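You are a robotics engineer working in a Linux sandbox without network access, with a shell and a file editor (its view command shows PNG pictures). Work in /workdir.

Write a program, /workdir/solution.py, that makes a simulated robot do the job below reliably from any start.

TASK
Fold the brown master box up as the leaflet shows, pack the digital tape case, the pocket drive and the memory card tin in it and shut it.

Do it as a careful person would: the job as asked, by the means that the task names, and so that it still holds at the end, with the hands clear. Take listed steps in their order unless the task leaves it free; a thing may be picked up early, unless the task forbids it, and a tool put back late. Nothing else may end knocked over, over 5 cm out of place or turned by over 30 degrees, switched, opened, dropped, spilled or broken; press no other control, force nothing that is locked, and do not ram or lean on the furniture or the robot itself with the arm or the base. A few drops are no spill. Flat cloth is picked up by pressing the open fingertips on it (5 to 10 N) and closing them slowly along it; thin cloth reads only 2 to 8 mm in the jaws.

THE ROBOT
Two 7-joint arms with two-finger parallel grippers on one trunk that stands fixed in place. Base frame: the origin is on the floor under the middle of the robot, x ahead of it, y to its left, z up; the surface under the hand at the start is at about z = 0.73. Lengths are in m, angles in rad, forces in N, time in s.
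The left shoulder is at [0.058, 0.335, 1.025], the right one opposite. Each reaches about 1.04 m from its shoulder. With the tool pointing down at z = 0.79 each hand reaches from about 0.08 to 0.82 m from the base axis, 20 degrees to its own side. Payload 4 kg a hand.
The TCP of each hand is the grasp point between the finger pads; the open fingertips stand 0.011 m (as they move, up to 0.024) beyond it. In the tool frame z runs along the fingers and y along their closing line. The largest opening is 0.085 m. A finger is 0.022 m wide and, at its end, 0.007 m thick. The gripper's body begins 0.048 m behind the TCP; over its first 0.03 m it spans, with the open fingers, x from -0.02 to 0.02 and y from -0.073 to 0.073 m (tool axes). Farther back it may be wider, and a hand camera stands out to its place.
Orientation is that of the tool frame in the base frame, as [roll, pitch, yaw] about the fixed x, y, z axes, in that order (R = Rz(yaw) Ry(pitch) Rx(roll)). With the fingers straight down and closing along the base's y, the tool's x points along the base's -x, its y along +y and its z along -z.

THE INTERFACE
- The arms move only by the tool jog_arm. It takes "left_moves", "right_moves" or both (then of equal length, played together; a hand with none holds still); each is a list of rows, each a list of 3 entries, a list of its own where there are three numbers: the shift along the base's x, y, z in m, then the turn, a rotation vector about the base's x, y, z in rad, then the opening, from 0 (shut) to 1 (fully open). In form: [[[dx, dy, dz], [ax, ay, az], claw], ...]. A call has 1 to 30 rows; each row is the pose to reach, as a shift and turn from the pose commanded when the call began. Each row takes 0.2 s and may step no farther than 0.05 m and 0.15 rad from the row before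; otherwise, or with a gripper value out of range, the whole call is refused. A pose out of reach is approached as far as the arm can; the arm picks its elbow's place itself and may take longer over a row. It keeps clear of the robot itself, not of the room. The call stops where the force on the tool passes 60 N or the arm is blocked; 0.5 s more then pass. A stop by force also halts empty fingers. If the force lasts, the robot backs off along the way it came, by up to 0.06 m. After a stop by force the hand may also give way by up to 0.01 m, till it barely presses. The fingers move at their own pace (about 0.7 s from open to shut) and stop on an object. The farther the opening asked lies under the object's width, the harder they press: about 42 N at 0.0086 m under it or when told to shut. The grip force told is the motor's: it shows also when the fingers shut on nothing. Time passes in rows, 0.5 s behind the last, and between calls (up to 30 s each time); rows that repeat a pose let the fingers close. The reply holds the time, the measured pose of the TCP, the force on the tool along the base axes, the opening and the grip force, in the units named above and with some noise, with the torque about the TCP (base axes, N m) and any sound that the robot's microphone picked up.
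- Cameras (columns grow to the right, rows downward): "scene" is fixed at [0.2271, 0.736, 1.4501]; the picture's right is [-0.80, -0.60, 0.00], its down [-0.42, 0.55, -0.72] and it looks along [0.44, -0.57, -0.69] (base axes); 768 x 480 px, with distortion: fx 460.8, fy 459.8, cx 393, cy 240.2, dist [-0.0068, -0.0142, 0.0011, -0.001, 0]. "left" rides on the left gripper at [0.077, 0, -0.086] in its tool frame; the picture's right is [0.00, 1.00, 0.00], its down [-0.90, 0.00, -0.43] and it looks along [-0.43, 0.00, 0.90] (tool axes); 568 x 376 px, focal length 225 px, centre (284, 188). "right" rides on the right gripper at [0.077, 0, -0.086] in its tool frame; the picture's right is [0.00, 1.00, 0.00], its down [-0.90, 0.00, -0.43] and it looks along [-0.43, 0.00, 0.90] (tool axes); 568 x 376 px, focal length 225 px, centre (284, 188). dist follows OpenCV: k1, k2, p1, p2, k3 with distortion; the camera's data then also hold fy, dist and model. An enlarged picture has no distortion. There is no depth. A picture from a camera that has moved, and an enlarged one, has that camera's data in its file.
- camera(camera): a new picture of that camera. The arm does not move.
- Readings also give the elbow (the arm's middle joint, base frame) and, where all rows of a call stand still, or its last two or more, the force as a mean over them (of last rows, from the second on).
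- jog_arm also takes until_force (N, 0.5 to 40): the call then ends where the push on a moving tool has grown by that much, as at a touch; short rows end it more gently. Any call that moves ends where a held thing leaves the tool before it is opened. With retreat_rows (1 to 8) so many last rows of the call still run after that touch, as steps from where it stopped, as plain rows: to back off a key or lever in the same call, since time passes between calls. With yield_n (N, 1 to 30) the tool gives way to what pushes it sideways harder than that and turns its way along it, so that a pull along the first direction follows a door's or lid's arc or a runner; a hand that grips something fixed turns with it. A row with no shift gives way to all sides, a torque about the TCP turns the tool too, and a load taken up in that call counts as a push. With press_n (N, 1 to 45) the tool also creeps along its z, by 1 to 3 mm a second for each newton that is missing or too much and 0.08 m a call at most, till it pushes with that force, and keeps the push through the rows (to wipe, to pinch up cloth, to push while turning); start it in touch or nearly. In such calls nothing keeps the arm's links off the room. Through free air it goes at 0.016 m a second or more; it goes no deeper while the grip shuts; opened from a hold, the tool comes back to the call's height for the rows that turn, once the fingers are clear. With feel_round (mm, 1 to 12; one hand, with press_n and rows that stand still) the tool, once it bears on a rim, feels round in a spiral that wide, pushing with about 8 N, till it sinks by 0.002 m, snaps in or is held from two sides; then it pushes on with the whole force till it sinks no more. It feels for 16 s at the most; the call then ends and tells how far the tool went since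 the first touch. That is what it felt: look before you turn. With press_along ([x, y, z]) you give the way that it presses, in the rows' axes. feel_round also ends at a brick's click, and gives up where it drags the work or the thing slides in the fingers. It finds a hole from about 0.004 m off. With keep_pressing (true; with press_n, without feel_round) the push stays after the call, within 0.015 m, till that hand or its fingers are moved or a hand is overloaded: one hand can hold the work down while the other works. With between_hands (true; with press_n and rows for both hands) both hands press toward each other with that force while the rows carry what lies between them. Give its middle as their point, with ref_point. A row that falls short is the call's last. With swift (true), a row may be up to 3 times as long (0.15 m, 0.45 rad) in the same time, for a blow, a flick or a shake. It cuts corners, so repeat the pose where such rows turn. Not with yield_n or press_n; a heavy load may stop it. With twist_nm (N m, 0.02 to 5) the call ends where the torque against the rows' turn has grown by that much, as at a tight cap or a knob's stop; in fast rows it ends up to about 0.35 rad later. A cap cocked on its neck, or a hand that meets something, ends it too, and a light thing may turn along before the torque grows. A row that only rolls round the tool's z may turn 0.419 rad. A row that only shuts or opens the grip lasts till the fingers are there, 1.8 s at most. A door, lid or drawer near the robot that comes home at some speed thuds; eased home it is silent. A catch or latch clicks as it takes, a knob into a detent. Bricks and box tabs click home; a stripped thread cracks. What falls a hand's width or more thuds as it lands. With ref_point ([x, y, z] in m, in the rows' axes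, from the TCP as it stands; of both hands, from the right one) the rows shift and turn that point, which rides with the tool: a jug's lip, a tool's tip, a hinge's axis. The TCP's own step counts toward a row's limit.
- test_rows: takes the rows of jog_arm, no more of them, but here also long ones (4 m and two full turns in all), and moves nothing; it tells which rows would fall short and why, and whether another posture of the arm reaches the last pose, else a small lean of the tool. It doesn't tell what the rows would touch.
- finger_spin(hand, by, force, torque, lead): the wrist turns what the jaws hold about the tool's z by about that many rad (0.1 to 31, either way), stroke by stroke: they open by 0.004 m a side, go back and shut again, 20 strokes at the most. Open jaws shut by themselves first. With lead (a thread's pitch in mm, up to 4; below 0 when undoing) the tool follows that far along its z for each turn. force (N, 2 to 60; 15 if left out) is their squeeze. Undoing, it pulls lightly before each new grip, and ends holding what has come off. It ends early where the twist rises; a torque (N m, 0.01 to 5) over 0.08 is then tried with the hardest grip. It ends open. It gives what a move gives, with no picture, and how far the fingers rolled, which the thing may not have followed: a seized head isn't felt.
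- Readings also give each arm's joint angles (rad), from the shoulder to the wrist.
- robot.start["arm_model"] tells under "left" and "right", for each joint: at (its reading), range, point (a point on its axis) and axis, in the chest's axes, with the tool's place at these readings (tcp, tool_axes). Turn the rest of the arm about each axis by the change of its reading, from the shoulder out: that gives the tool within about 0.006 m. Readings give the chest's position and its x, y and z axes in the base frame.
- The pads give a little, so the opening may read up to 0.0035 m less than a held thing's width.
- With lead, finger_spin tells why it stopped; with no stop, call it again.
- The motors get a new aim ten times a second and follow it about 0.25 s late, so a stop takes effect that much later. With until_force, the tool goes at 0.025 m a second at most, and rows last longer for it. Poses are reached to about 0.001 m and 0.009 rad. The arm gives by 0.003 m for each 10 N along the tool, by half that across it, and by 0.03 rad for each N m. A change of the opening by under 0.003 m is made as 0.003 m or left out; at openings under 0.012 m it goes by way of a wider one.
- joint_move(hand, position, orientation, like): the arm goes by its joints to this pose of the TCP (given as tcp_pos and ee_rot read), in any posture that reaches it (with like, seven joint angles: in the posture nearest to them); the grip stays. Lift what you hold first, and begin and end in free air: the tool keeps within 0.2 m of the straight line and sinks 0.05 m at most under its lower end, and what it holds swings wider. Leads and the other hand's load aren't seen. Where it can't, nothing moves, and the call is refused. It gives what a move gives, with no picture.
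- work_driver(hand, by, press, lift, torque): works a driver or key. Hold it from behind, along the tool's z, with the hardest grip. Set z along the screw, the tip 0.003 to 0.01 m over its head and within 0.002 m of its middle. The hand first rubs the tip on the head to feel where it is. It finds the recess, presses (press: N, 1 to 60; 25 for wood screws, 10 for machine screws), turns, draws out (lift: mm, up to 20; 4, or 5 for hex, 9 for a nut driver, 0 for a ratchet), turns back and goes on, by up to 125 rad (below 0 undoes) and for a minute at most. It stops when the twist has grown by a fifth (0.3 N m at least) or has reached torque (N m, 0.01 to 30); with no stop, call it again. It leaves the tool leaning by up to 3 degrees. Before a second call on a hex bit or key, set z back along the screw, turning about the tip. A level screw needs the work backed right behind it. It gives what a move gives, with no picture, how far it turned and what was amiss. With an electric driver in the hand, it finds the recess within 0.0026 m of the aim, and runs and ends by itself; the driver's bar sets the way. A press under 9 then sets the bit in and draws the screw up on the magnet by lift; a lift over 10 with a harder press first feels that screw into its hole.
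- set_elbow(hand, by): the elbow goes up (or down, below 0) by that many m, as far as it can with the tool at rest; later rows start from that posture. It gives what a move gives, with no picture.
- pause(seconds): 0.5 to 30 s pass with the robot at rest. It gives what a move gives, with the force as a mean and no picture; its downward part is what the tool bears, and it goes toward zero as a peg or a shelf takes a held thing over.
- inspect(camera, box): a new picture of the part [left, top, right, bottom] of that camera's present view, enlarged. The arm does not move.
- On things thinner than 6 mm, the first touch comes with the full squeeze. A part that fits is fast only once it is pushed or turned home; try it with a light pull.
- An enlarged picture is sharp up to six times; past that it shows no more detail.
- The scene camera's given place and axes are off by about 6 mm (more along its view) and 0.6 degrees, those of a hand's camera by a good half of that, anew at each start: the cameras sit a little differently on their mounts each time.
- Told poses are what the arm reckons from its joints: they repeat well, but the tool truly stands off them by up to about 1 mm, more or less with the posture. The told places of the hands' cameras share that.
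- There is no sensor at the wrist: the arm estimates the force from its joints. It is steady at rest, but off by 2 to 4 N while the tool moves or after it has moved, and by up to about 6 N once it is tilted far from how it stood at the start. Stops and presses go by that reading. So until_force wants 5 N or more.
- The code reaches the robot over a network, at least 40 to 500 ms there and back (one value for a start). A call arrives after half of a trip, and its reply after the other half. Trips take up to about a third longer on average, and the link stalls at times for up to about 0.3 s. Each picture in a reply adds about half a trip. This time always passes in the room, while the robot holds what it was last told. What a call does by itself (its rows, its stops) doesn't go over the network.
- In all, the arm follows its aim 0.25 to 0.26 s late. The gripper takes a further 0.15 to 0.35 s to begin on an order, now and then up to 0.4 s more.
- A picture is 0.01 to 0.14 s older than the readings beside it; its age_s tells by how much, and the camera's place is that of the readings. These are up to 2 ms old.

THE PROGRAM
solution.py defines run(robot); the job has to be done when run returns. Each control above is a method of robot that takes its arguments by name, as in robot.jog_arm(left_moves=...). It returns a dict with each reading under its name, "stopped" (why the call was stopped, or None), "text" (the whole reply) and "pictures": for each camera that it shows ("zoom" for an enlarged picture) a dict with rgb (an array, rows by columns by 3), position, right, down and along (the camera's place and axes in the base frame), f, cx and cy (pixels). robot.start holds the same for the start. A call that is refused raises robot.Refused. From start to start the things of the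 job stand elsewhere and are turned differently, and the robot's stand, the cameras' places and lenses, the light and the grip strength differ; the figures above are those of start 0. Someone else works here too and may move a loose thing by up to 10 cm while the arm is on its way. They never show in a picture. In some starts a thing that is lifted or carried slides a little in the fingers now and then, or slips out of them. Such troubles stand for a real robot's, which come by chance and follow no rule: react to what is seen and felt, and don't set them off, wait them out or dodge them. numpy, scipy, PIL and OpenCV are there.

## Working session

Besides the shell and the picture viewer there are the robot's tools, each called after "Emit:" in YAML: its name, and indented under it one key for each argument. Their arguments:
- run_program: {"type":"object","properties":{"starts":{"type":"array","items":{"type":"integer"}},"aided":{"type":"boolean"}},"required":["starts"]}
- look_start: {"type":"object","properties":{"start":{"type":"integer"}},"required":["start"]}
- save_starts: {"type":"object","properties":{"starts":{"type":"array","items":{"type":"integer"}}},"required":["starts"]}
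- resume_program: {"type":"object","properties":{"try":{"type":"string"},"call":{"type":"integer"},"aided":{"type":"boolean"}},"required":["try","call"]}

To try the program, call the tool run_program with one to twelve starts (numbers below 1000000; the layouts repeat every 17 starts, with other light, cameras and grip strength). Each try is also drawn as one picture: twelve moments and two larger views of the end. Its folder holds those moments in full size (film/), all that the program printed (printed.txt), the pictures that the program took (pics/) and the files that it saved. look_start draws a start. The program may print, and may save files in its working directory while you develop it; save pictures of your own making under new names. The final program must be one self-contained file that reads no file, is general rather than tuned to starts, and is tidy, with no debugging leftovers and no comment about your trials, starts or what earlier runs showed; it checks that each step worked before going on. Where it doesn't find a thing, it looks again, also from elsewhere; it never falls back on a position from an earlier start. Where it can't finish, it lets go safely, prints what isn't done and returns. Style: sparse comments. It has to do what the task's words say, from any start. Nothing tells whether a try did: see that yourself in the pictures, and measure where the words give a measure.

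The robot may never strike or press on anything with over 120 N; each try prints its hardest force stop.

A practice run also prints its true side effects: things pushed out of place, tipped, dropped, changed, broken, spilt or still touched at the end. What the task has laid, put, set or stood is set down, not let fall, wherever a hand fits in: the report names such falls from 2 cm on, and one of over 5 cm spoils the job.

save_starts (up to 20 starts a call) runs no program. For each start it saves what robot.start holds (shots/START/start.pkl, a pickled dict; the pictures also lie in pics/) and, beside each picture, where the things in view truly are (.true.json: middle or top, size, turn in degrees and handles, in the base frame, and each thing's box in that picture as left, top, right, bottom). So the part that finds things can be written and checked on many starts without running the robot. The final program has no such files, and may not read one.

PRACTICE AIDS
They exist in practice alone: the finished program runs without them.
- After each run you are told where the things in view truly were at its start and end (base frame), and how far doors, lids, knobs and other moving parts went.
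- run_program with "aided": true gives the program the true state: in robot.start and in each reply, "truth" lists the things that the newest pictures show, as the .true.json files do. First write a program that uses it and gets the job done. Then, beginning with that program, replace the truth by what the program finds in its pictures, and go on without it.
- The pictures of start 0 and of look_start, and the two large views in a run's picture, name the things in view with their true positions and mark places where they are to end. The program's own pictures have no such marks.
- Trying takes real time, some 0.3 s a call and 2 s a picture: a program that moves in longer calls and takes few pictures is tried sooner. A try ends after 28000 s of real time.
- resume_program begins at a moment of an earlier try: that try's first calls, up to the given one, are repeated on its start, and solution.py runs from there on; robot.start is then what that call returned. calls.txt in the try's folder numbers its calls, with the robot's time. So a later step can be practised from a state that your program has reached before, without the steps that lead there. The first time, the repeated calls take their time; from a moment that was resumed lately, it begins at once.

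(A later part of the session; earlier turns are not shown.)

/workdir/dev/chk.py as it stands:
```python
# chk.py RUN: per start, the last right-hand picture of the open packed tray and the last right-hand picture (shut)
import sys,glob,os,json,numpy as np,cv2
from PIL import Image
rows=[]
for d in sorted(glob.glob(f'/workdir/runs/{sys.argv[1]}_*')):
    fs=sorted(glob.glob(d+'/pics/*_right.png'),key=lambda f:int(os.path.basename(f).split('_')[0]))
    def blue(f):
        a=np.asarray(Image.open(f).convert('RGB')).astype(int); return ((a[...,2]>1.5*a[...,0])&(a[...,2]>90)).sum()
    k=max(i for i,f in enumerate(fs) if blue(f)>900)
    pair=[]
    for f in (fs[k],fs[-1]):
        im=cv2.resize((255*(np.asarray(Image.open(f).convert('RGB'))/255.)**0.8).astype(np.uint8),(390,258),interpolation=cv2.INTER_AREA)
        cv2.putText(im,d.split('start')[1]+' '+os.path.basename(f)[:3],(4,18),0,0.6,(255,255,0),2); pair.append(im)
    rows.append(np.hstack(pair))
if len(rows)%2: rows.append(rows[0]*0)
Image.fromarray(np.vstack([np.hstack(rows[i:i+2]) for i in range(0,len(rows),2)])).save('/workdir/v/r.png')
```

View /workdir/v/r.png

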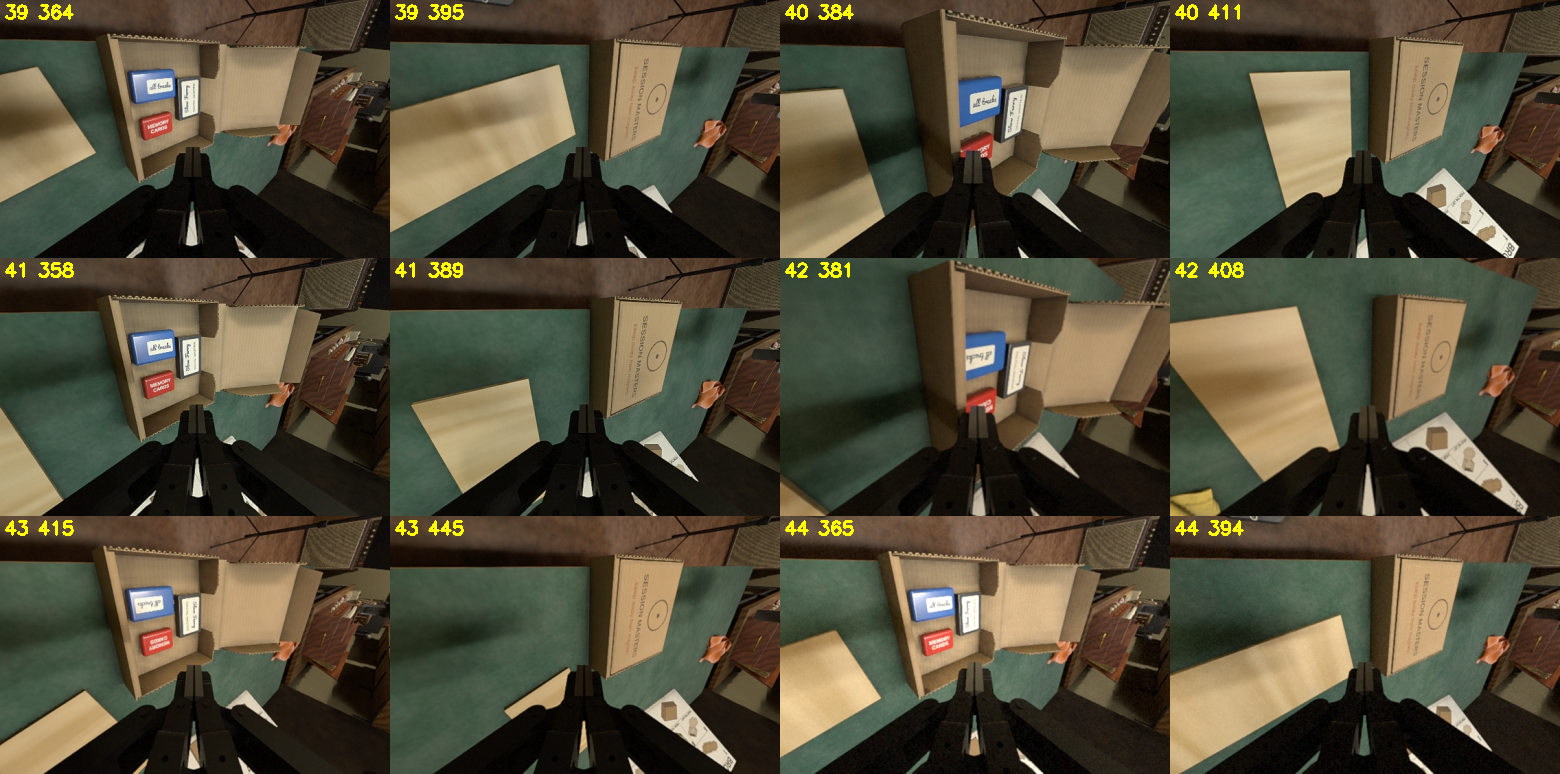

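Emit:
run_program:
  starts: [45,46,47,48,49,50]

```text
start 45: the program ran to its end; ended at 612 s after 349 calls; force stops 0; side effects: none; picture: runs/083_start45/film.png
truly, at the start (base frame, m): brown master box middle [0.479, 0.116, 0.731], turned 1.0 degrees; digital tape case middle [0.769, -0.197, 0.747], turned -93.0 degrees; brown master box inside top [0.479, 0.117, 0.733], turned 1.0 degrees; pocket drive middle [0.681, -0.192, 0.747], turned -93.0 degrees; memory card tin middle [0.593, -0.187, 0.747], turned -93.0 degrees; brown master box back wall middle [0.476, 0.229, 0.731], turned to -0.0 degrees (shut 90.0, open 0.0); brown master box right back ear middle [0.599, 0.231, 0.731], turned to 0.0 degrees (shut 90.0, open 0.0); brown master box right side middle [0.602, 0.118, 0.731], turned to 0.0 degrees (shut 90.0, open 0.0); brown master box inner wall middle [0.483, -0.057, 0.731], turned to -0.0 degrees (shut 90.0, open 0.0); brown master box lid middle [0.474, 0.337, 0.731], turned to 0.0 degrees (shut 90.0, open 0.0); brown master box left back ear middle [0.353, 0.226, 0.731], turned to 0.0 degrees (shut 90.0, open 0.0); brown master box left side middle [0.356, 0.113, 0.731], turned to -0.0 degrees (shut 90.0, open 0.0); masters board middle [0.681, -0.192, 0.734], turned -93.0 degrees; brown master box right lid wing middle [0.587, 0.343, 0.731], turned to 0.0 degrees (shut 90.0, open 0.0); brown master box front wall middle [0.481, 0.002, 0.731], turned to -0.0 degrees (shut 90.0, open 0.0); brown master box wall top middle [0.482, -0.027, 0.731], turned to -0.0 degrees (shut 90.0, open 0.0)
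truly, at the end (base frame, m): brown master box wall top middle [0.538, 0.002, 0.785], turned to 87.4 degrees (shut 90.0, open 0.0); brown master box front wall middle [0.538, -0.002, 0.758], turned to 89.5 degrees (shut 90.0, open 0.0); brown master box lid flap middle [0.538, 0.01, 0.763], turned to 87.4 degrees (shut 90.0, open 0.0); brown master box inner wall middle [0.538, 0.006, 0.759], turned to 91.8 degrees (shut 90.0, open 0.0); brown master box back wall middle [0.54, 0.173, 0.758], turned to 87.6 degrees (shut 90.0, open 0.0); masters board middle [0.681, -0.192, 0.734], turned -93.0 degrees; brown master box lid middle [0.539, 0.092, 0.785], turned to 92.3 degrees (shut 90.0, open 0.0); brown master box right lid wing middle [0.631, 0.088, 0.764], turned to 91.0 degrees (shut 90.0, open 0.0); brown master box left lid wing middle [0.447, 0.09, 0.764], turned to 91.0 degrees (shut 90.0, open 0.0); brown master box right side middle [0.636, 0.084, 0.758], turned to 89.3 degrees (shut 90.0, open 0.0); brown master box left side middle [0.442, 0.086, 0.758], turned to 89.3 degrees (shut 90.0, open 0.0); yellow choir t-shirt middle [0.73, -0.404, 0.763], its own corners (two of the hem, then the upper outer ends) [[0.664, -0.407, 0.731], [0.72, -0.409, 0.731], [0.758, -0.503, 0.731], [0.672, -0.326, 0.736]], the middle of its top edge [0.812, -0.41, 0.732], 20% lying open; master box leaflet middle [0.848, 0.117, 0.863], turned -93.0 degrees; orange record cloth middle [0.728, 0.663, 0.75], its own corners [[0.715, 0.655, 0.731], [0.655, 0.59, 0.736], [0.795, 0.6, 0.731], [0.77, 0.738, 0.731]], 29% lying open
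truly, parts that move: brown master box back wall turns from 90 (shut) to 0 (open) degrees: -0 at the start, -1.1 to 90.5 on the way, 87.6 at the end; brown master box right back ear turns from 90 (shut) to 0 (open) degrees: 0 at the start, -12.6 to 142.8 on the way, 89.4 at the end; brown master box right side turns from 90 (shut) to 0 (open) degrees: 0 at the start, 0 to 140.7 on the way, 89.3 at the end; brown master box inner wall turns from 90 (shut) to 0 (open) degrees: -0 at the start, -1.1 to 121.2 on the way, 91.8 at the end; brown master box lid turns from 90 (shut) to 0 (open) degrees: 0 at the start, -1.1 to 92.3 on the way, 92.3 at the end; brown master box left back ear turns from 90 (shut) to 0 (open) degrees: 0 at the start, -22.1 to 143.2 on the way, 89.4 at the end; brown master box left side turns from 90 (shut) to 0 (open) degrees: -0 at the start, -0 to 144.2 on the way, 89.3 at the end; brown master box right lid wing turns from 90 (shut) to 0 (open) degrees: 0 at the start, 0 to 155.3 on the way, 91 at the end
The box is folded, packed and shut.

start 46: the program ran to its end; ended at 589 s after 370 calls; force stops 0; side effects: none; picture: runs/083_start46/film.png
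truly, at the start (base frame, m): brown master box middle [0.664, 0.245, 0.731], turned 10.0 degrees; digital tape case middle [0.753, -0.083, 0.747], turned -87.0 degrees; brown master box inside top [0.664, 0.247, 0.733], turned 10.0 degrees; pocket drive middle [0.665, -0.088, 0.747], turned -87.0 degrees; memory card tin middle [0.577, -0.093, 0.747], turned -87.0 degrees; brown master box left back ear middle [0.523, 0.335, 0.731], turned to 0.0 degrees (shut 90.0, open 0.0); brown master box left side middle [0.543, 0.224, 0.731], turned to 0.0 degrees (shut 90.0, open 0.0); brown master box left lid wing middle [0.514, 0.447, 0.731], turned to 0.0 degrees (shut 90.0, open 0.0); brown master box left front ear middle [0.562, 0.113, 0.731], turned to -0.0 degrees (shut 90.0, open 0.0); brown master box back wall middle [0.644, 0.356, 0.731], turned to -0.0 degrees (shut 90.0, open 0.0); masters board middle [0.665, -0.088, 0.734], turned -87.0 degrees; brown master box lid middle [0.626, 0.463, 0.731], turned to 0.0 degrees (shut 90.0, open 0.0); brown master box front wall middle [0.683, 0.133, 0.731], turned to -0.0 degrees (shut 90.0, open 0.0); brown master box wall top middle [0.689, 0.104, 0.731], turned to -0.0 degrees (shut 90.0, open 0.0)
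truly, at the end (base frame, m): brown master box wall top middle [0.541, 0.011, 0.785], turned to 86.4 degrees (shut 90.0, open 0.0); brown master box front wall middle [0.541, 0.008, 0.758], turned to 89.5 degrees (shut 90.0, open 0.0); brown master box lid flap middle [0.541, 0.019, 0.763], turned to 87.5 degrees (shut 90.0, open 0.0); brown master box inner wall middle [0.541, 0.015, 0.759], turned to 92.8 degrees (shut 90.0, open 0.0); masters board middle [0.665, -0.088, 0.734], turned -87.0 degrees; brown master box back wall middle [0.541, 0.182, 0.758], turned to 87.6 degrees (shut 90.0, open 0.0); brown master box lid middle [0.541, 0.102, 0.785], turned to 92.2 degrees (shut 90.0, open 0.0); brown master box right lid wing middle [0.634, 0.098, 0.764], turned to 88.3 degrees (shut 90.0, open 0.0); brown master box left lid wing middle [0.449, 0.099, 0.764], turned to 89.7 degrees (shut 90.0, open 0.0); brown master box right side middle [0.638, 0.094, 0.758], turned to 89.3 degrees (shut 90.0, open 0.0); brown master box left side middle [0.444, 0.095, 0.758], turned to 89.3 degrees (shut 90.0, open 0.0); yellow choir t-shirt middle [0.83, -0.304, 0.763], its own corners (two of the hem, then the upper outer ends) [[0.764, -0.307, 0.731], [0.82, -0.309, 0.731], [0.858, -0.403, 0.731], [0.772, -0.226, 0.736]], the middle of its top edge [0.912, -0.31, 0.732], 20% lying open
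truly, parts that move: brown master box left back ear turns from 90 (shut) to 0 (open) degrees: 0 at the start, -14.7 to 141.8 on the way, 90 at the end; brown master box left side turns from 90 (shut) to 0 (open) degrees: 0 at the start, 0 to 141.7 on the way, 89.3 at the end; brown master box left lid wing turns from 90 (shut) to 0 (open) degrees: 0 at the start, 0 to 153.6 on the way, 89.7 at the end; brown master box left front ear turns from 90 (shut) to 0 (open) degrees: -0 at the start, -14.7 to 143 on the way, 89.6 at the end; brown master box back wall turns from 90 (shut) to 0 (open) degrees: -0 at the start, -1.2 to 90.5 on the way, 87.6 at the end; brown master box lid turns from 90 (shut) to 0 (open) degrees: 0 at the start, -1 to 92.2 on the way, 92.2 at the end; brown master box front wall turns from 90 (shut) to 0 (open) degrees: -0 at the start, -0.4 to 91.4 on the way, 89.5 at the end; brown master box wall top turns from 90 (shut) to 0 (open) degrees: -0 at the start, -0.1 to 92 on the way, 86.4 at the end
The box is folded, packed and shut.

start 47: the program ran to its end; ended at 649 s after 356 calls; force stops 0; side effects: none; picture: runs/083_start47/film.png
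truly, at the start (base frame, m): brown master box middle [0.591, 0.088, 0.731], turned 0.0 degrees; digital tape case middle [0.784, -0.189, 0.747], turned -86.0 degrees; brown master box inside top [0.591, 0.09, 0.733], turned 0.0 degrees; pocket drive middle [0.697, -0.194, 0.747], turned -86.0 degrees; memory card tin middle [0.609, -0.2, 0.747], turned -86.0 degrees; brown master box left side middle [0.468, 0.088, 0.731], turned to -0.0 degrees (shut 90.0, open 0.0); brown master box left back ear middle [0.468, 0.2, 0.731], turned to 0.0 degrees (shut 90.0, open 0.0); brown master box back wall middle [0.591, 0.201, 0.731], turned to -0.0 degrees (shut 90.0, open 0.0); brown master box left front ear middle [0.468, -0.025, 0.731], turned to -0.0 degrees (shut 90.0, open 0.0); brown master box front wall middle [0.591, -0.025, 0.731], turned to -0.0 degrees (shut 90.0, open 0.0); brown master box left lid wing middle [0.478, 0.312, 0.731], turned to 0.0 degrees (shut 90.0, open 0.0); brown master box lid middle [0.59, 0.309, 0.731], turned to 0.0 degrees (shut 90.0, open 0.0); brown master box right side middle [0.714, 0.089, 0.731], turned to 0.0 degrees (shut 90.0, open 0.0); brown master box right back ear middle [0.714, 0.201, 0.731], turned to 0.0 degrees (shut 90.0, open 0.0); brown master box wall top middle [0.591, -0.055, 0.731], turned to -0.0 degrees (shut 90.0, open 0.0); brown master box inner wall middle [0.592, -0.084, 0.731], turned to -0.0 degrees (shut 90.0, open 0.0)
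truly, at the end (base frame, m): brown master box wall top middle [0.544, 0.001, 0.785], turned to 88.3 degrees (shut 90.0, open 0.0); brown master box front wall middle [0.544, -0.002, 0.758], turned to 89.5 degrees (shut 90.0, open 0.0); brown master box inner wall middle [0.544, 0.005, 0.759], turned to 91.0 degrees (shut 90.0, open 0.0); brown master box lid flap middle [0.544, 0.01, 0.762], turned to 87.1 degrees (shut 90.0, open 0.0); brown master box back wall middle [0.544, 0.172, 0.758], turned to 87.6 degrees (shut 90.0, open 0.0); masters board middle [0.697, -0.194, 0.734], turned -86.0 degrees; brown master box lid middle [0.544, 0.092, 0.784], turned to 92.7 degrees (shut 90.0, open 0.0); brown master box left lid wing middle [0.452, 0.088, 0.763], turned to 90.8 degrees (shut 90.0, open 0.0); brown master box right lid wing middle [0.635, 0.089, 0.763], turned to 91.7 degrees (shut 90.0, open 0.0); brown master box left side middle [0.447, 0.084, 0.758], turned to 89.3 degrees (shut 90.0, open 0.0); brown master box right side middle [0.641, 0.085, 0.758], turned to 89.3 degrees (shut 90.0, open 0.0); yellow choir t-shirt middle [0.83, -0.404, 0.763], its own corners (two of the hem, then the upper outer ends) [[0.764, -0.407, 0.731], [0.82, -0.409, 0.731], [0.858, -0.503, 0.731], [0.772, -0.326, 0.736]], the middle of its top edge [0.912, -0.41, 0.732], 20% lying open
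truly, parts that move: brown master box left side turns from 90 (shut) to 0 (open) degrees: -0 at the start, -0.1 to 142.5 on the way, 89.3 at the end; brown master box left back ear turns from 90 (shut) to 0 (open) degrees: 0 at the start, -17.5 to 142.8 on the way, 90 at the end; brown master box back wall turns from 90 (shut) to 0 (open) degrees: -0 at the start, -1.7 to 90.5 on the way, 87.6 at the end; brown master box left front ear turns from 90 (shut) to 0 (open) degrees: -0 at the start, -17.5 to 143.6 on the way, 89.6 at the end; brown master box front wall turns from 90 (shut) to 0 (open) degrees: -0 at the start, -1.6 to 91.2 on the way, 89.5 at the end; brown master box left lid wing turns from 90 (shut) to 0 (open) degrees: 0 at the start, -0.2 to 154.9 on the way, 90.8 at the end; brown master box lid turns from 90 (shut) to 0 (open) degrees: 0 at the start, -1 to 92.7 on the way, 92.7 at the end; brown master box right side turns from 90 (shut) to 0 (open) degrees: 0 at the start, 0 to 141.9 on the way, 89.3 at the end
The box is folded, packed and shut.

start 48: the program ran to its end; ended at 686 s after 393 calls; force stops 0; side effects: none; picture: runs/083_start48/film.png
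truly, at the start (base frame, m): brown master box middle [0.632, 0.234, 0.731], turned 20.0 degrees; digital tape case middle [0.572, -0.064, 0.747], turned 95.0 degrees; brown master box inside top [0.632, 0.236, 0.733], turned 20.0 degrees; pocket drive middle [0.66, -0.057, 0.747], turned 95.0 degrees; memory card tin middle [0.747, -0.049, 0.747], turned 95.0 degrees; brown master box left back ear middle [0.478, 0.298, 0.731], turned to 0.0 degrees (shut 90.0, open 0.0); brown master box left side middle [0.516, 0.192, 0.731], turned to 0.0 degrees (shut 90.0, open 0.0); brown master box back wall middle [0.593, 0.341, 0.731], turned to -0.0 degrees (shut 90.0, open 0.0); brown master box left lid wing middle [0.45, 0.407, 0.731], turned to 0.0 degrees (shut 90.0, open 0.0); brown master box left front ear middle [0.555, 0.087, 0.731], turned to -0.0 degrees (shut 90.0, open 0.0); brown master box lid middle [0.557, 0.442, 0.731], turned to -0.0 degrees (shut 90.0, open 0.0); brown master box front wall middle [0.671, 0.128, 0.731], turned to -0.0 degrees (shut 90.0, open 0.0); brown master box wall top middle [0.681, 0.1, 0.731], turned to -0.0 degrees (shut 90.0, open 0.0); brown master box right back ear middle [0.709, 0.382, 0.731], turned to 0.0 degrees (shut 90.0, open 0.0); brown master box right side middle [0.748, 0.276, 0.731], turned to 0.0 degrees (shut 90.0, open 0.0); brown master box inner wall middle [0.691, 0.072, 0.731], turned to -0.0 degrees (shut 90.0, open 0.0)
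truly, at the end (base frame, m): brown master box middle [0.542, 0.126, 0.731], turned 0.0 degrees; brown master box wall top middle [0.541, 0.043, 0.785], turned to 84.1 degrees (shut 90.0, open 0.0); brown master box front wall middle [0.541, 0.039, 0.758], turned to 89.5 degrees (shut 90.0, open 0.0); brown master box inner wall middle [0.541, 0.046, 0.759], turned to 95.1 degrees (shut 90.0, open 0.0); brown master box lid flap middle [0.541, 0.051, 0.762], turned to 87.3 degrees (shut 90.0, open 0.0); masters board middle [0.66, -0.057, 0.734], turned 95.0 degrees; brown master box back wall middle [0.542, 0.214, 0.758], turned to 87.6 degrees (shut 90.0, open 0.0); brown master box lid middle [0.542, 0.133, 0.784], turned to 92.4 degrees (shut 90.0, open 0.0); brown master box left lid wing middle [0.45, 0.13, 0.764], turned to 90.4 degrees (shut 90.0, open 0.0); brown master box right lid wing middle [0.633, 0.129, 0.764], turned to 91.1 degrees (shut 90.0, open 0.0); brown master box left side middle [0.445, 0.127, 0.758], turned to 89.3 degrees (shut 90.0, open 0.0); brown master box right side middle [0.638, 0.126, 0.758], turned to 89.3 degrees (shut 90.0, open 0.0); yellow choir t-shirt middle [0.83, -0.254, 0.763], its own corners (two of the hem, then the upper outer ends) [[0.764, -0.257, 0.731], [0.82, -0.259, 0.731], [0.858, -0.353, 0.731], [0.772, -0.176, 0.736]], the middle of its top edge [0.912, -0.26, 0.732], 20% lying open; master box leaflet middle [0.944, 0.362, 0.863], turned -92.0 degrees
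truly, parts that move: brown master box left back ear turns from 90 (shut) to 0 (open) degrees: 0 at the start, -18.2 to 143.2 on the way, 90 at the end; brown master box left side turns from 90 (shut) to 0 (open) degrees: 0 at the start, 0 to 142.8 on the way, 89.3 at the end; brown master box back wall turns from 90 (shut) to 0 (open) degrees: -0 at the start, -1.8 to 90.5 on the way, 87.6 at the end; brown master box left lid wing turns from 90 (shut) to 0 (open) degrees: 0 at the start, -0.1 to 154.5 on the way, 90.4 at the end; brown master box left front ear turns from 90 (shut) to 0 (open) degrees: -0 at the start, -18.3 to 143.2 on the way, 89.6 at the end; brown master box lid turns from 90 (shut) to 0 (open) degrees: -0 at the start, -0 to 92.4 on the way, 92.4 at the end; brown master box front wall turns from 90 (shut) to 0 (open) degrees: -0 at the start, -1.6 to 91.4 on the way, 89.5 at the end; brown master box wall top turns from 90 (shut) to 0 (open) degrees: -0 at the start, -0.1 to 93.2 on the way, 84.1 at the end
The box is folded, packed and shut.

start 49: the program ran to its end; ended at 783 s after 437 calls; force stops 0; side effects: none; picture: runs/083_start49/film.png
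truly, at the start (base frame, m): brown master box middle [0.566, 0.31, 0.731], turned 30.0 degrees; digital tape case middle [0.685, -0.071, 0.747], turned -106.0 degrees; brown master box inside top [0.565, 0.311, 0.733], turned 30.0 degrees; pocket drive middle [0.6, -0.047, 0.747], turned -106.0 degrees; memory card tin middle [0.515, -0.023, 0.747], turned -106.0 degrees; brown master box back wall middle [0.51, 0.408, 0.731], turned to -0.0 degrees (shut 90.0, open 0.0); brown master box left back ear middle [0.403, 0.346, 0.731], turned to 0.0 degrees (shut 90.0, open 0.0); brown master box left side middle [0.459, 0.248, 0.731], turned to 0.0 degrees (shut 90.0, open 0.0); brown master box right back ear middle [0.617, 0.468, 0.731], turned to 0.0 degrees (shut 90.0, open 0.0); brown master box lid middle [0.456, 0.502, 0.731], turned to -0.0 degrees (shut 90.0, open 0.0); brown master box right side middle [0.673, 0.371, 0.731], turned to 0.0 degrees (shut 90.0, open 0.0); masters board middle [0.6, -0.047, 0.734], turned -106.0 degrees; brown master box left lid wing middle [0.357, 0.449, 0.731], turned to 0.0 degrees (shut 90.0, open 0.0); brown master box front wall middle [0.622, 0.211, 0.731], turned to -0.0 degrees (shut 90.0, open 0.0); brown master box right lid wing middle [0.552, 0.56, 0.731], turned to 0.0 degrees (shut 90.0, open 0.0); brown master box left front ear middle [0.515, 0.151, 0.731], turned to -0.0 degrees (shut 90.0, open 0.0)
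truly, at the end (base frame, m): brown master box middle [0.535, 0.17, 0.731], turned 0.0 degrees; brown master box wall top middle [0.534, 0.087, 0.785], turned to 88.7 degrees (shut 90.0, open 0.0); masters board middle [0.6, -0.047, 0.734], turned -106.0 degrees; brown master box front wall middle [0.534, 0.084, 0.758], turned to 89.5 degrees (shut 90.0, open 0.0); brown master box lid flap middle [0.534, 0.095, 0.762], turned to 87.3 degrees (shut 90.0, open 0.0); brown master box inner wall middle [0.534, 0.091, 0.759], turned to 90.5 degrees (shut 90.0, open 0.0); brown master box back wall middle [0.536, 0.258, 0.758], turned to 87.6 degrees (shut 90.0, open 0.0); brown master box lid middle [0.535, 0.178, 0.785], turned to 92.4 degrees (shut 90.0, open 0.0); brown master box right lid wing middle [0.626, 0.173, 0.764], turned to 91.4 degrees (shut 90.0, open 0.0); brown master box left lid wing middle [0.443, 0.175, 0.764], turned to 90.6 degrees (shut 90.0, open 0.0); brown master box right side middle [0.632, 0.17, 0.758], turned to 89.3 degrees (shut 90.0, open 0.0); brown master box left side middle [0.438, 0.171, 0.758], turned to 89.3 degrees (shut 90.0, open 0.0); yellow choir t-shirt middle [0.73, -0.254, 0.763], its own corners (two of the hem, then the upper outer ends) [[0.664, -0.257, 0.731], [0.72, -0.259, 0.731], [0.758, -0.353, 0.731], [0.672, -0.176, 0.736]], the middle of its top edge [0.812, -0.26, 0.732], 20% lying open; master box leaflet middle [0.913, 0.312, 0.863], turned -92.0 degrees
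truly, parts that move: brown master box back wall turns from 90 (shut) to 0 (open) degrees: -0 at the start, -0.5 to 90.5 on the way, 87.6 at the end; brown master box left back ear turns from 90 (shut) to 0 (open) degrees: 0 at the start, -21.4 to 142.7 on the way, 89.4 at the end; brown master box left side turns from 90 (shut) to 0 (open) degrees: 0 at the start, 0 to 144 on the way, 89.3 at the end; brown master box right back ear turns from 90 (shut) to 0 (open) degrees: 0 at the start, -16.1 to 139.1 on the way, 89.4 at the end; brown master box lid turns from 90 (shut) to 0 (open) degrees: -0 at the start, -0 to 92.4 on the way, 92.4 at the end; brown master box right side turns from 90 (shut) to 0 (open) degrees: 0 at the start, 0 to 142 on the way, 89.3 at the end; brown master box left lid wing turns from 90 (shut) to 0 (open) degrees: 0 at the start, 0 to 154.8 on the way, 90.6 at the end; brown master box front wall turns from 90 (shut) to 0 (open) degrees: -0 at the start, -0.8 to 91.3 on the way, 89.5 at the end
Trouble: the side wall doesn't stay folded
The box is folded, packed and shut.

start 50: the program ran to its end; ended at 699 s after 353 calls; force stops 0; side effects: none; picture: runs/083_start50/film.png
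truly, at the start (base frame, m): brown master box middle [0.562, 0.14, 0.731], turned 10.0 degrees; digital tape case middle [0.582, -0.15, 0.747], turned 100.0 degrees; brown master box inside top [0.561, 0.141, 0.733], turned 10.0 degrees; pocket drive middle [0.669, -0.134, 0.747], turned 100.0 degrees; memory card tin middle [0.755, -0.118, 0.747], turned 100.0 degrees; brown master box left side middle [0.44, 0.119, 0.731], turned to 0.0 degrees (shut 90.0, open 0.0); brown master box left back ear middle [0.422, 0.23, 0.731], turned to 0.0 degrees (shut 90.0, open 0.0); masters board middle [0.669, -0.134, 0.734], turned 100.0 degrees; brown master box left front ear middle [0.46, 0.008, 0.731], turned to -0.0 degrees (shut 90.0, open 0.0); yellow choir t-shirt middle [0.73, -0.354, 0.763], its own corners (two of the hem, then the upper outer ends) [[0.664, -0.357, 0.731], [0.721, -0.359, 0.731], [0.758, -0.452, 0.731], [0.673, -0.276, 0.736]], the middle of its top edge [0.812, -0.36, 0.732], 20% lying open; brown master box back wall middle [0.543, 0.251, 0.731], turned to -0.0 degrees (shut 90.0, open 0.0); brown master box inner wall middle [0.591, -0.03, 0.731], turned to -0.0 degrees (shut 90.0, open 0.0); brown master box front wall middle [0.581, 0.028, 0.731], turned to -0.0 degrees (shut 90.0, open 0.0); brown master box wall top middle [0.586, -0.001, 0.731], turned to -0.0 degrees (shut 90.0, open 0.0); brown master box left lid wing middle [0.413, 0.342, 0.731], turned to 0.0 degrees (shut 90.0, open 0.0); brown master box lid middle [0.524, 0.358, 0.731], turned to 0.0 degrees (shut 90.0, open 0.0)
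truly, at the end (base frame, m): brown master box wall top middle [0.534, 0.002, 0.785], turned to 89.1 degrees (shut 90.0, open 0.0); brown master box front wall middle [0.534, -0.001, 0.758], turned to 89.5 degrees (shut 90.0, open 0.0); brown master box inner wall middle [0.534, 0.006, 0.759], turned to 90.1 degrees (shut 90.0, open 0.0); brown master box lid flap middle [0.534, 0.01, 0.761], turned to 87.0 degrees (shut 90.0, open 0.0); brown master box right front ear middle [0.601, 0.001, 0.758], turned to 89.6 degrees (shut 90.0, open 0.0); masters board middle [0.669, -0.134, 0.734], turned 100.0 degrees; brown master box back wall middle [0.537, 0.173, 0.758], turned to 87.6 degrees (shut 90.0, open 0.0); brown master box lid middle [0.535, 0.092, 0.784], turned to 92.8 degrees (shut 90.0, open 0.0); brown master box right lid wing middle [0.627, 0.088, 0.763], turned to 90.0 degrees (shut 90.0, open 0.0); brown master box right side middle [0.632, 0.084, 0.758], turned to 89.3 degrees (shut 90.0, open 0.0); brown master box left lid wing middle [0.444, 0.091, 0.763], turned to 91.6 degrees (shut 90.0, open 0.0); brown master box left side middle [0.438, 0.087, 0.758], turned to 89.3 degrees (shut 90.0, open 0.0); yellow choir t-shirt middle [0.73, -0.354, 0.763], its own corners (two of the hem, then the upper outer ends) [[0.664, -0.357, 0.731], [0.721, -0.359, 0.731], [0.758, -0.452, 0.731], [0.673, -0.276, 0.736]], the middle of its top edge [0.812, -0.36, 0.732], 20% lying open; master box leaflet middle [0.912, 0.206, 0.863], turned -97.0 degrees
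truly, parts that move: brown master box left side turns from 90 (shut) to 0 (open) degrees: 0 at the start, 0 to 144.7 on the way, 89.3 at the end; brown master box left back ear turns from 90 (shut) to 0 (open) degrees: 0 at the start, -23.4 to 142 on the way, 90 at the end; brown master box left front ear turns from 90 (shut) to 0 (open) degrees: -0 at the start, -23.4 to 143.2 on the way, 89.6 at the end; brown master box back wall turns from 90 (shut) to 0 (open) degrees: -0 at the start, -1.1 to 90.5 on the way, 87.6 at the end; brown master box inner wall turns from 90 (shut) to 0 (open) degrees: -0 at the start, -0.1 to 121.6 on the way, 90.1 at the end; brown master box front wall turns from 90 (shut) to 0 (open) degrees: -0 at the start, -0.1 to 91.1 on the way, 89.5 at the end; brown master box wall top turns from 90 (shut) to 0 (open) degrees: -0 at the start, -0.1 to 92.4 on the way, 89.1 at the end; brown master box left lid wing turns from 90 (shut) to 0 (open) degrees: 0 at the start, 0 to 156.2 on the way, 91.6 at the end
The box is folded, packed and shut.
```

```bash
cd /workdir; python dev/chk.py 083; ls v | head -50; ls runs/00[1-3]*/pics | grep -i zoom | head
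```

```text
all_left0.png
all_left1.png
all_scene0.png
all_scene1.png
lay.png
leaf.png
r.png
r0.png
001_zoom.png
012_zoom.png
```

View /workdir/v/r.png

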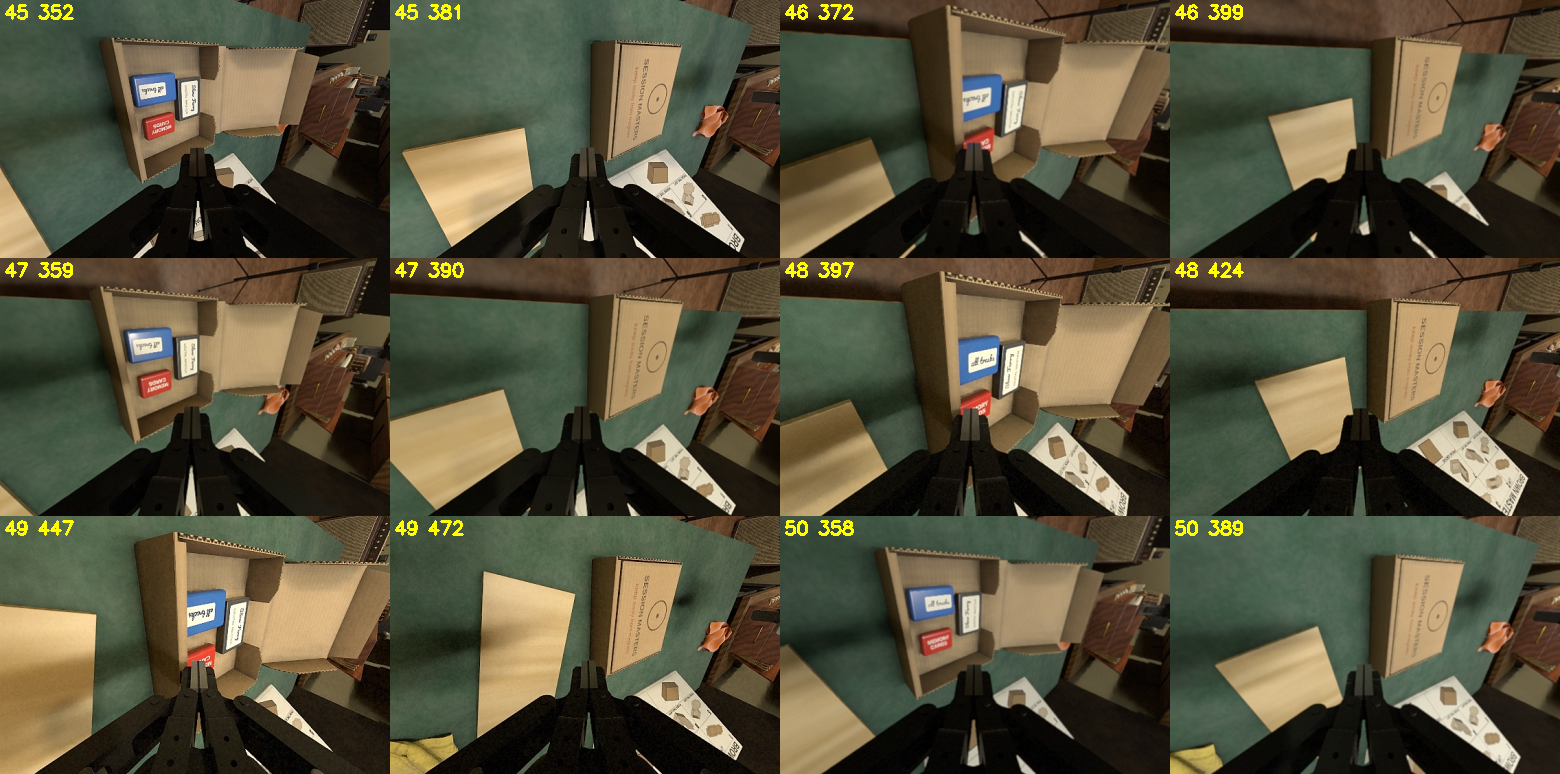

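```bash
cd /workdir && md5sum solution.py keep/final_082.py && wc -l solution.py && ls runs | tail -15 && cat runs/083_start49/printed.txt && ls runs/083_start49 && cat dev/chk.py
```

```text
96fb9a03884ffb694e349db45ff248e6  solution.py
96fb9a03884ffb694e349db45ff248e6  keep/final_082.py
1421 solution.py
079_start38
080_start38
081_start38
082_start39
082_start40
082_start41
082_start42
082_start43
082_start44
083_start45
083_start46
083_start47
083_start48
083_start49
083_start50
Trouble: the side wall doesn't stay folded
The box is folded, packed and shut.
calls.txt
film
film.png
pics
printed.txt
solution.py
# chk.py RUN: per start, the last right-hand picture of the open packed tray and the last right-hand picture (shut)
import sys,glob,os,json,numpy as np,cv2
from PIL import Image
rows=[]
for d in sorted(glob.glob(f'/workdir/runs/{sys.argv[1]}_*')):
    fs=sorted(glob.glob(d+'/pics/*_right.png'),key=lambda f:int(os.path.basename(f).split('_')[0]))
    def blue(f):
        a=np.asarray(Image.open(f).convert('RGB')).astype(int); return ((a[...,2]>1.5*a[...,0])&(a[...,2]>90)).sum()
    k=max(i for i,f in enumerate(fs) if blue(f)>900)
    pair=[]
    for f in (fs[k],fs[-1]):
        im=cv2.resize((255*(np.asarray(Image.open(f).convert('RGB'))/255.)**0.8).astype(np.uint8),(390,258),interpolation=cv2.INTER_AREA)
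        cv2.putText(im,d.split('start')[1]+' '+os.path.basename(f)[:3],(4,18),0,0.6,(255,255,0),2); pair.append(im)
    rows.append(np.hstack(pair))
if len(rows)%2: rows.append(rows[0]*0)
Image.fromarray(np.vstack([np.hstack(rows[i:i+2]) for i in range(0,len(rows),2)])).save('/workdir/v/r.png')
```

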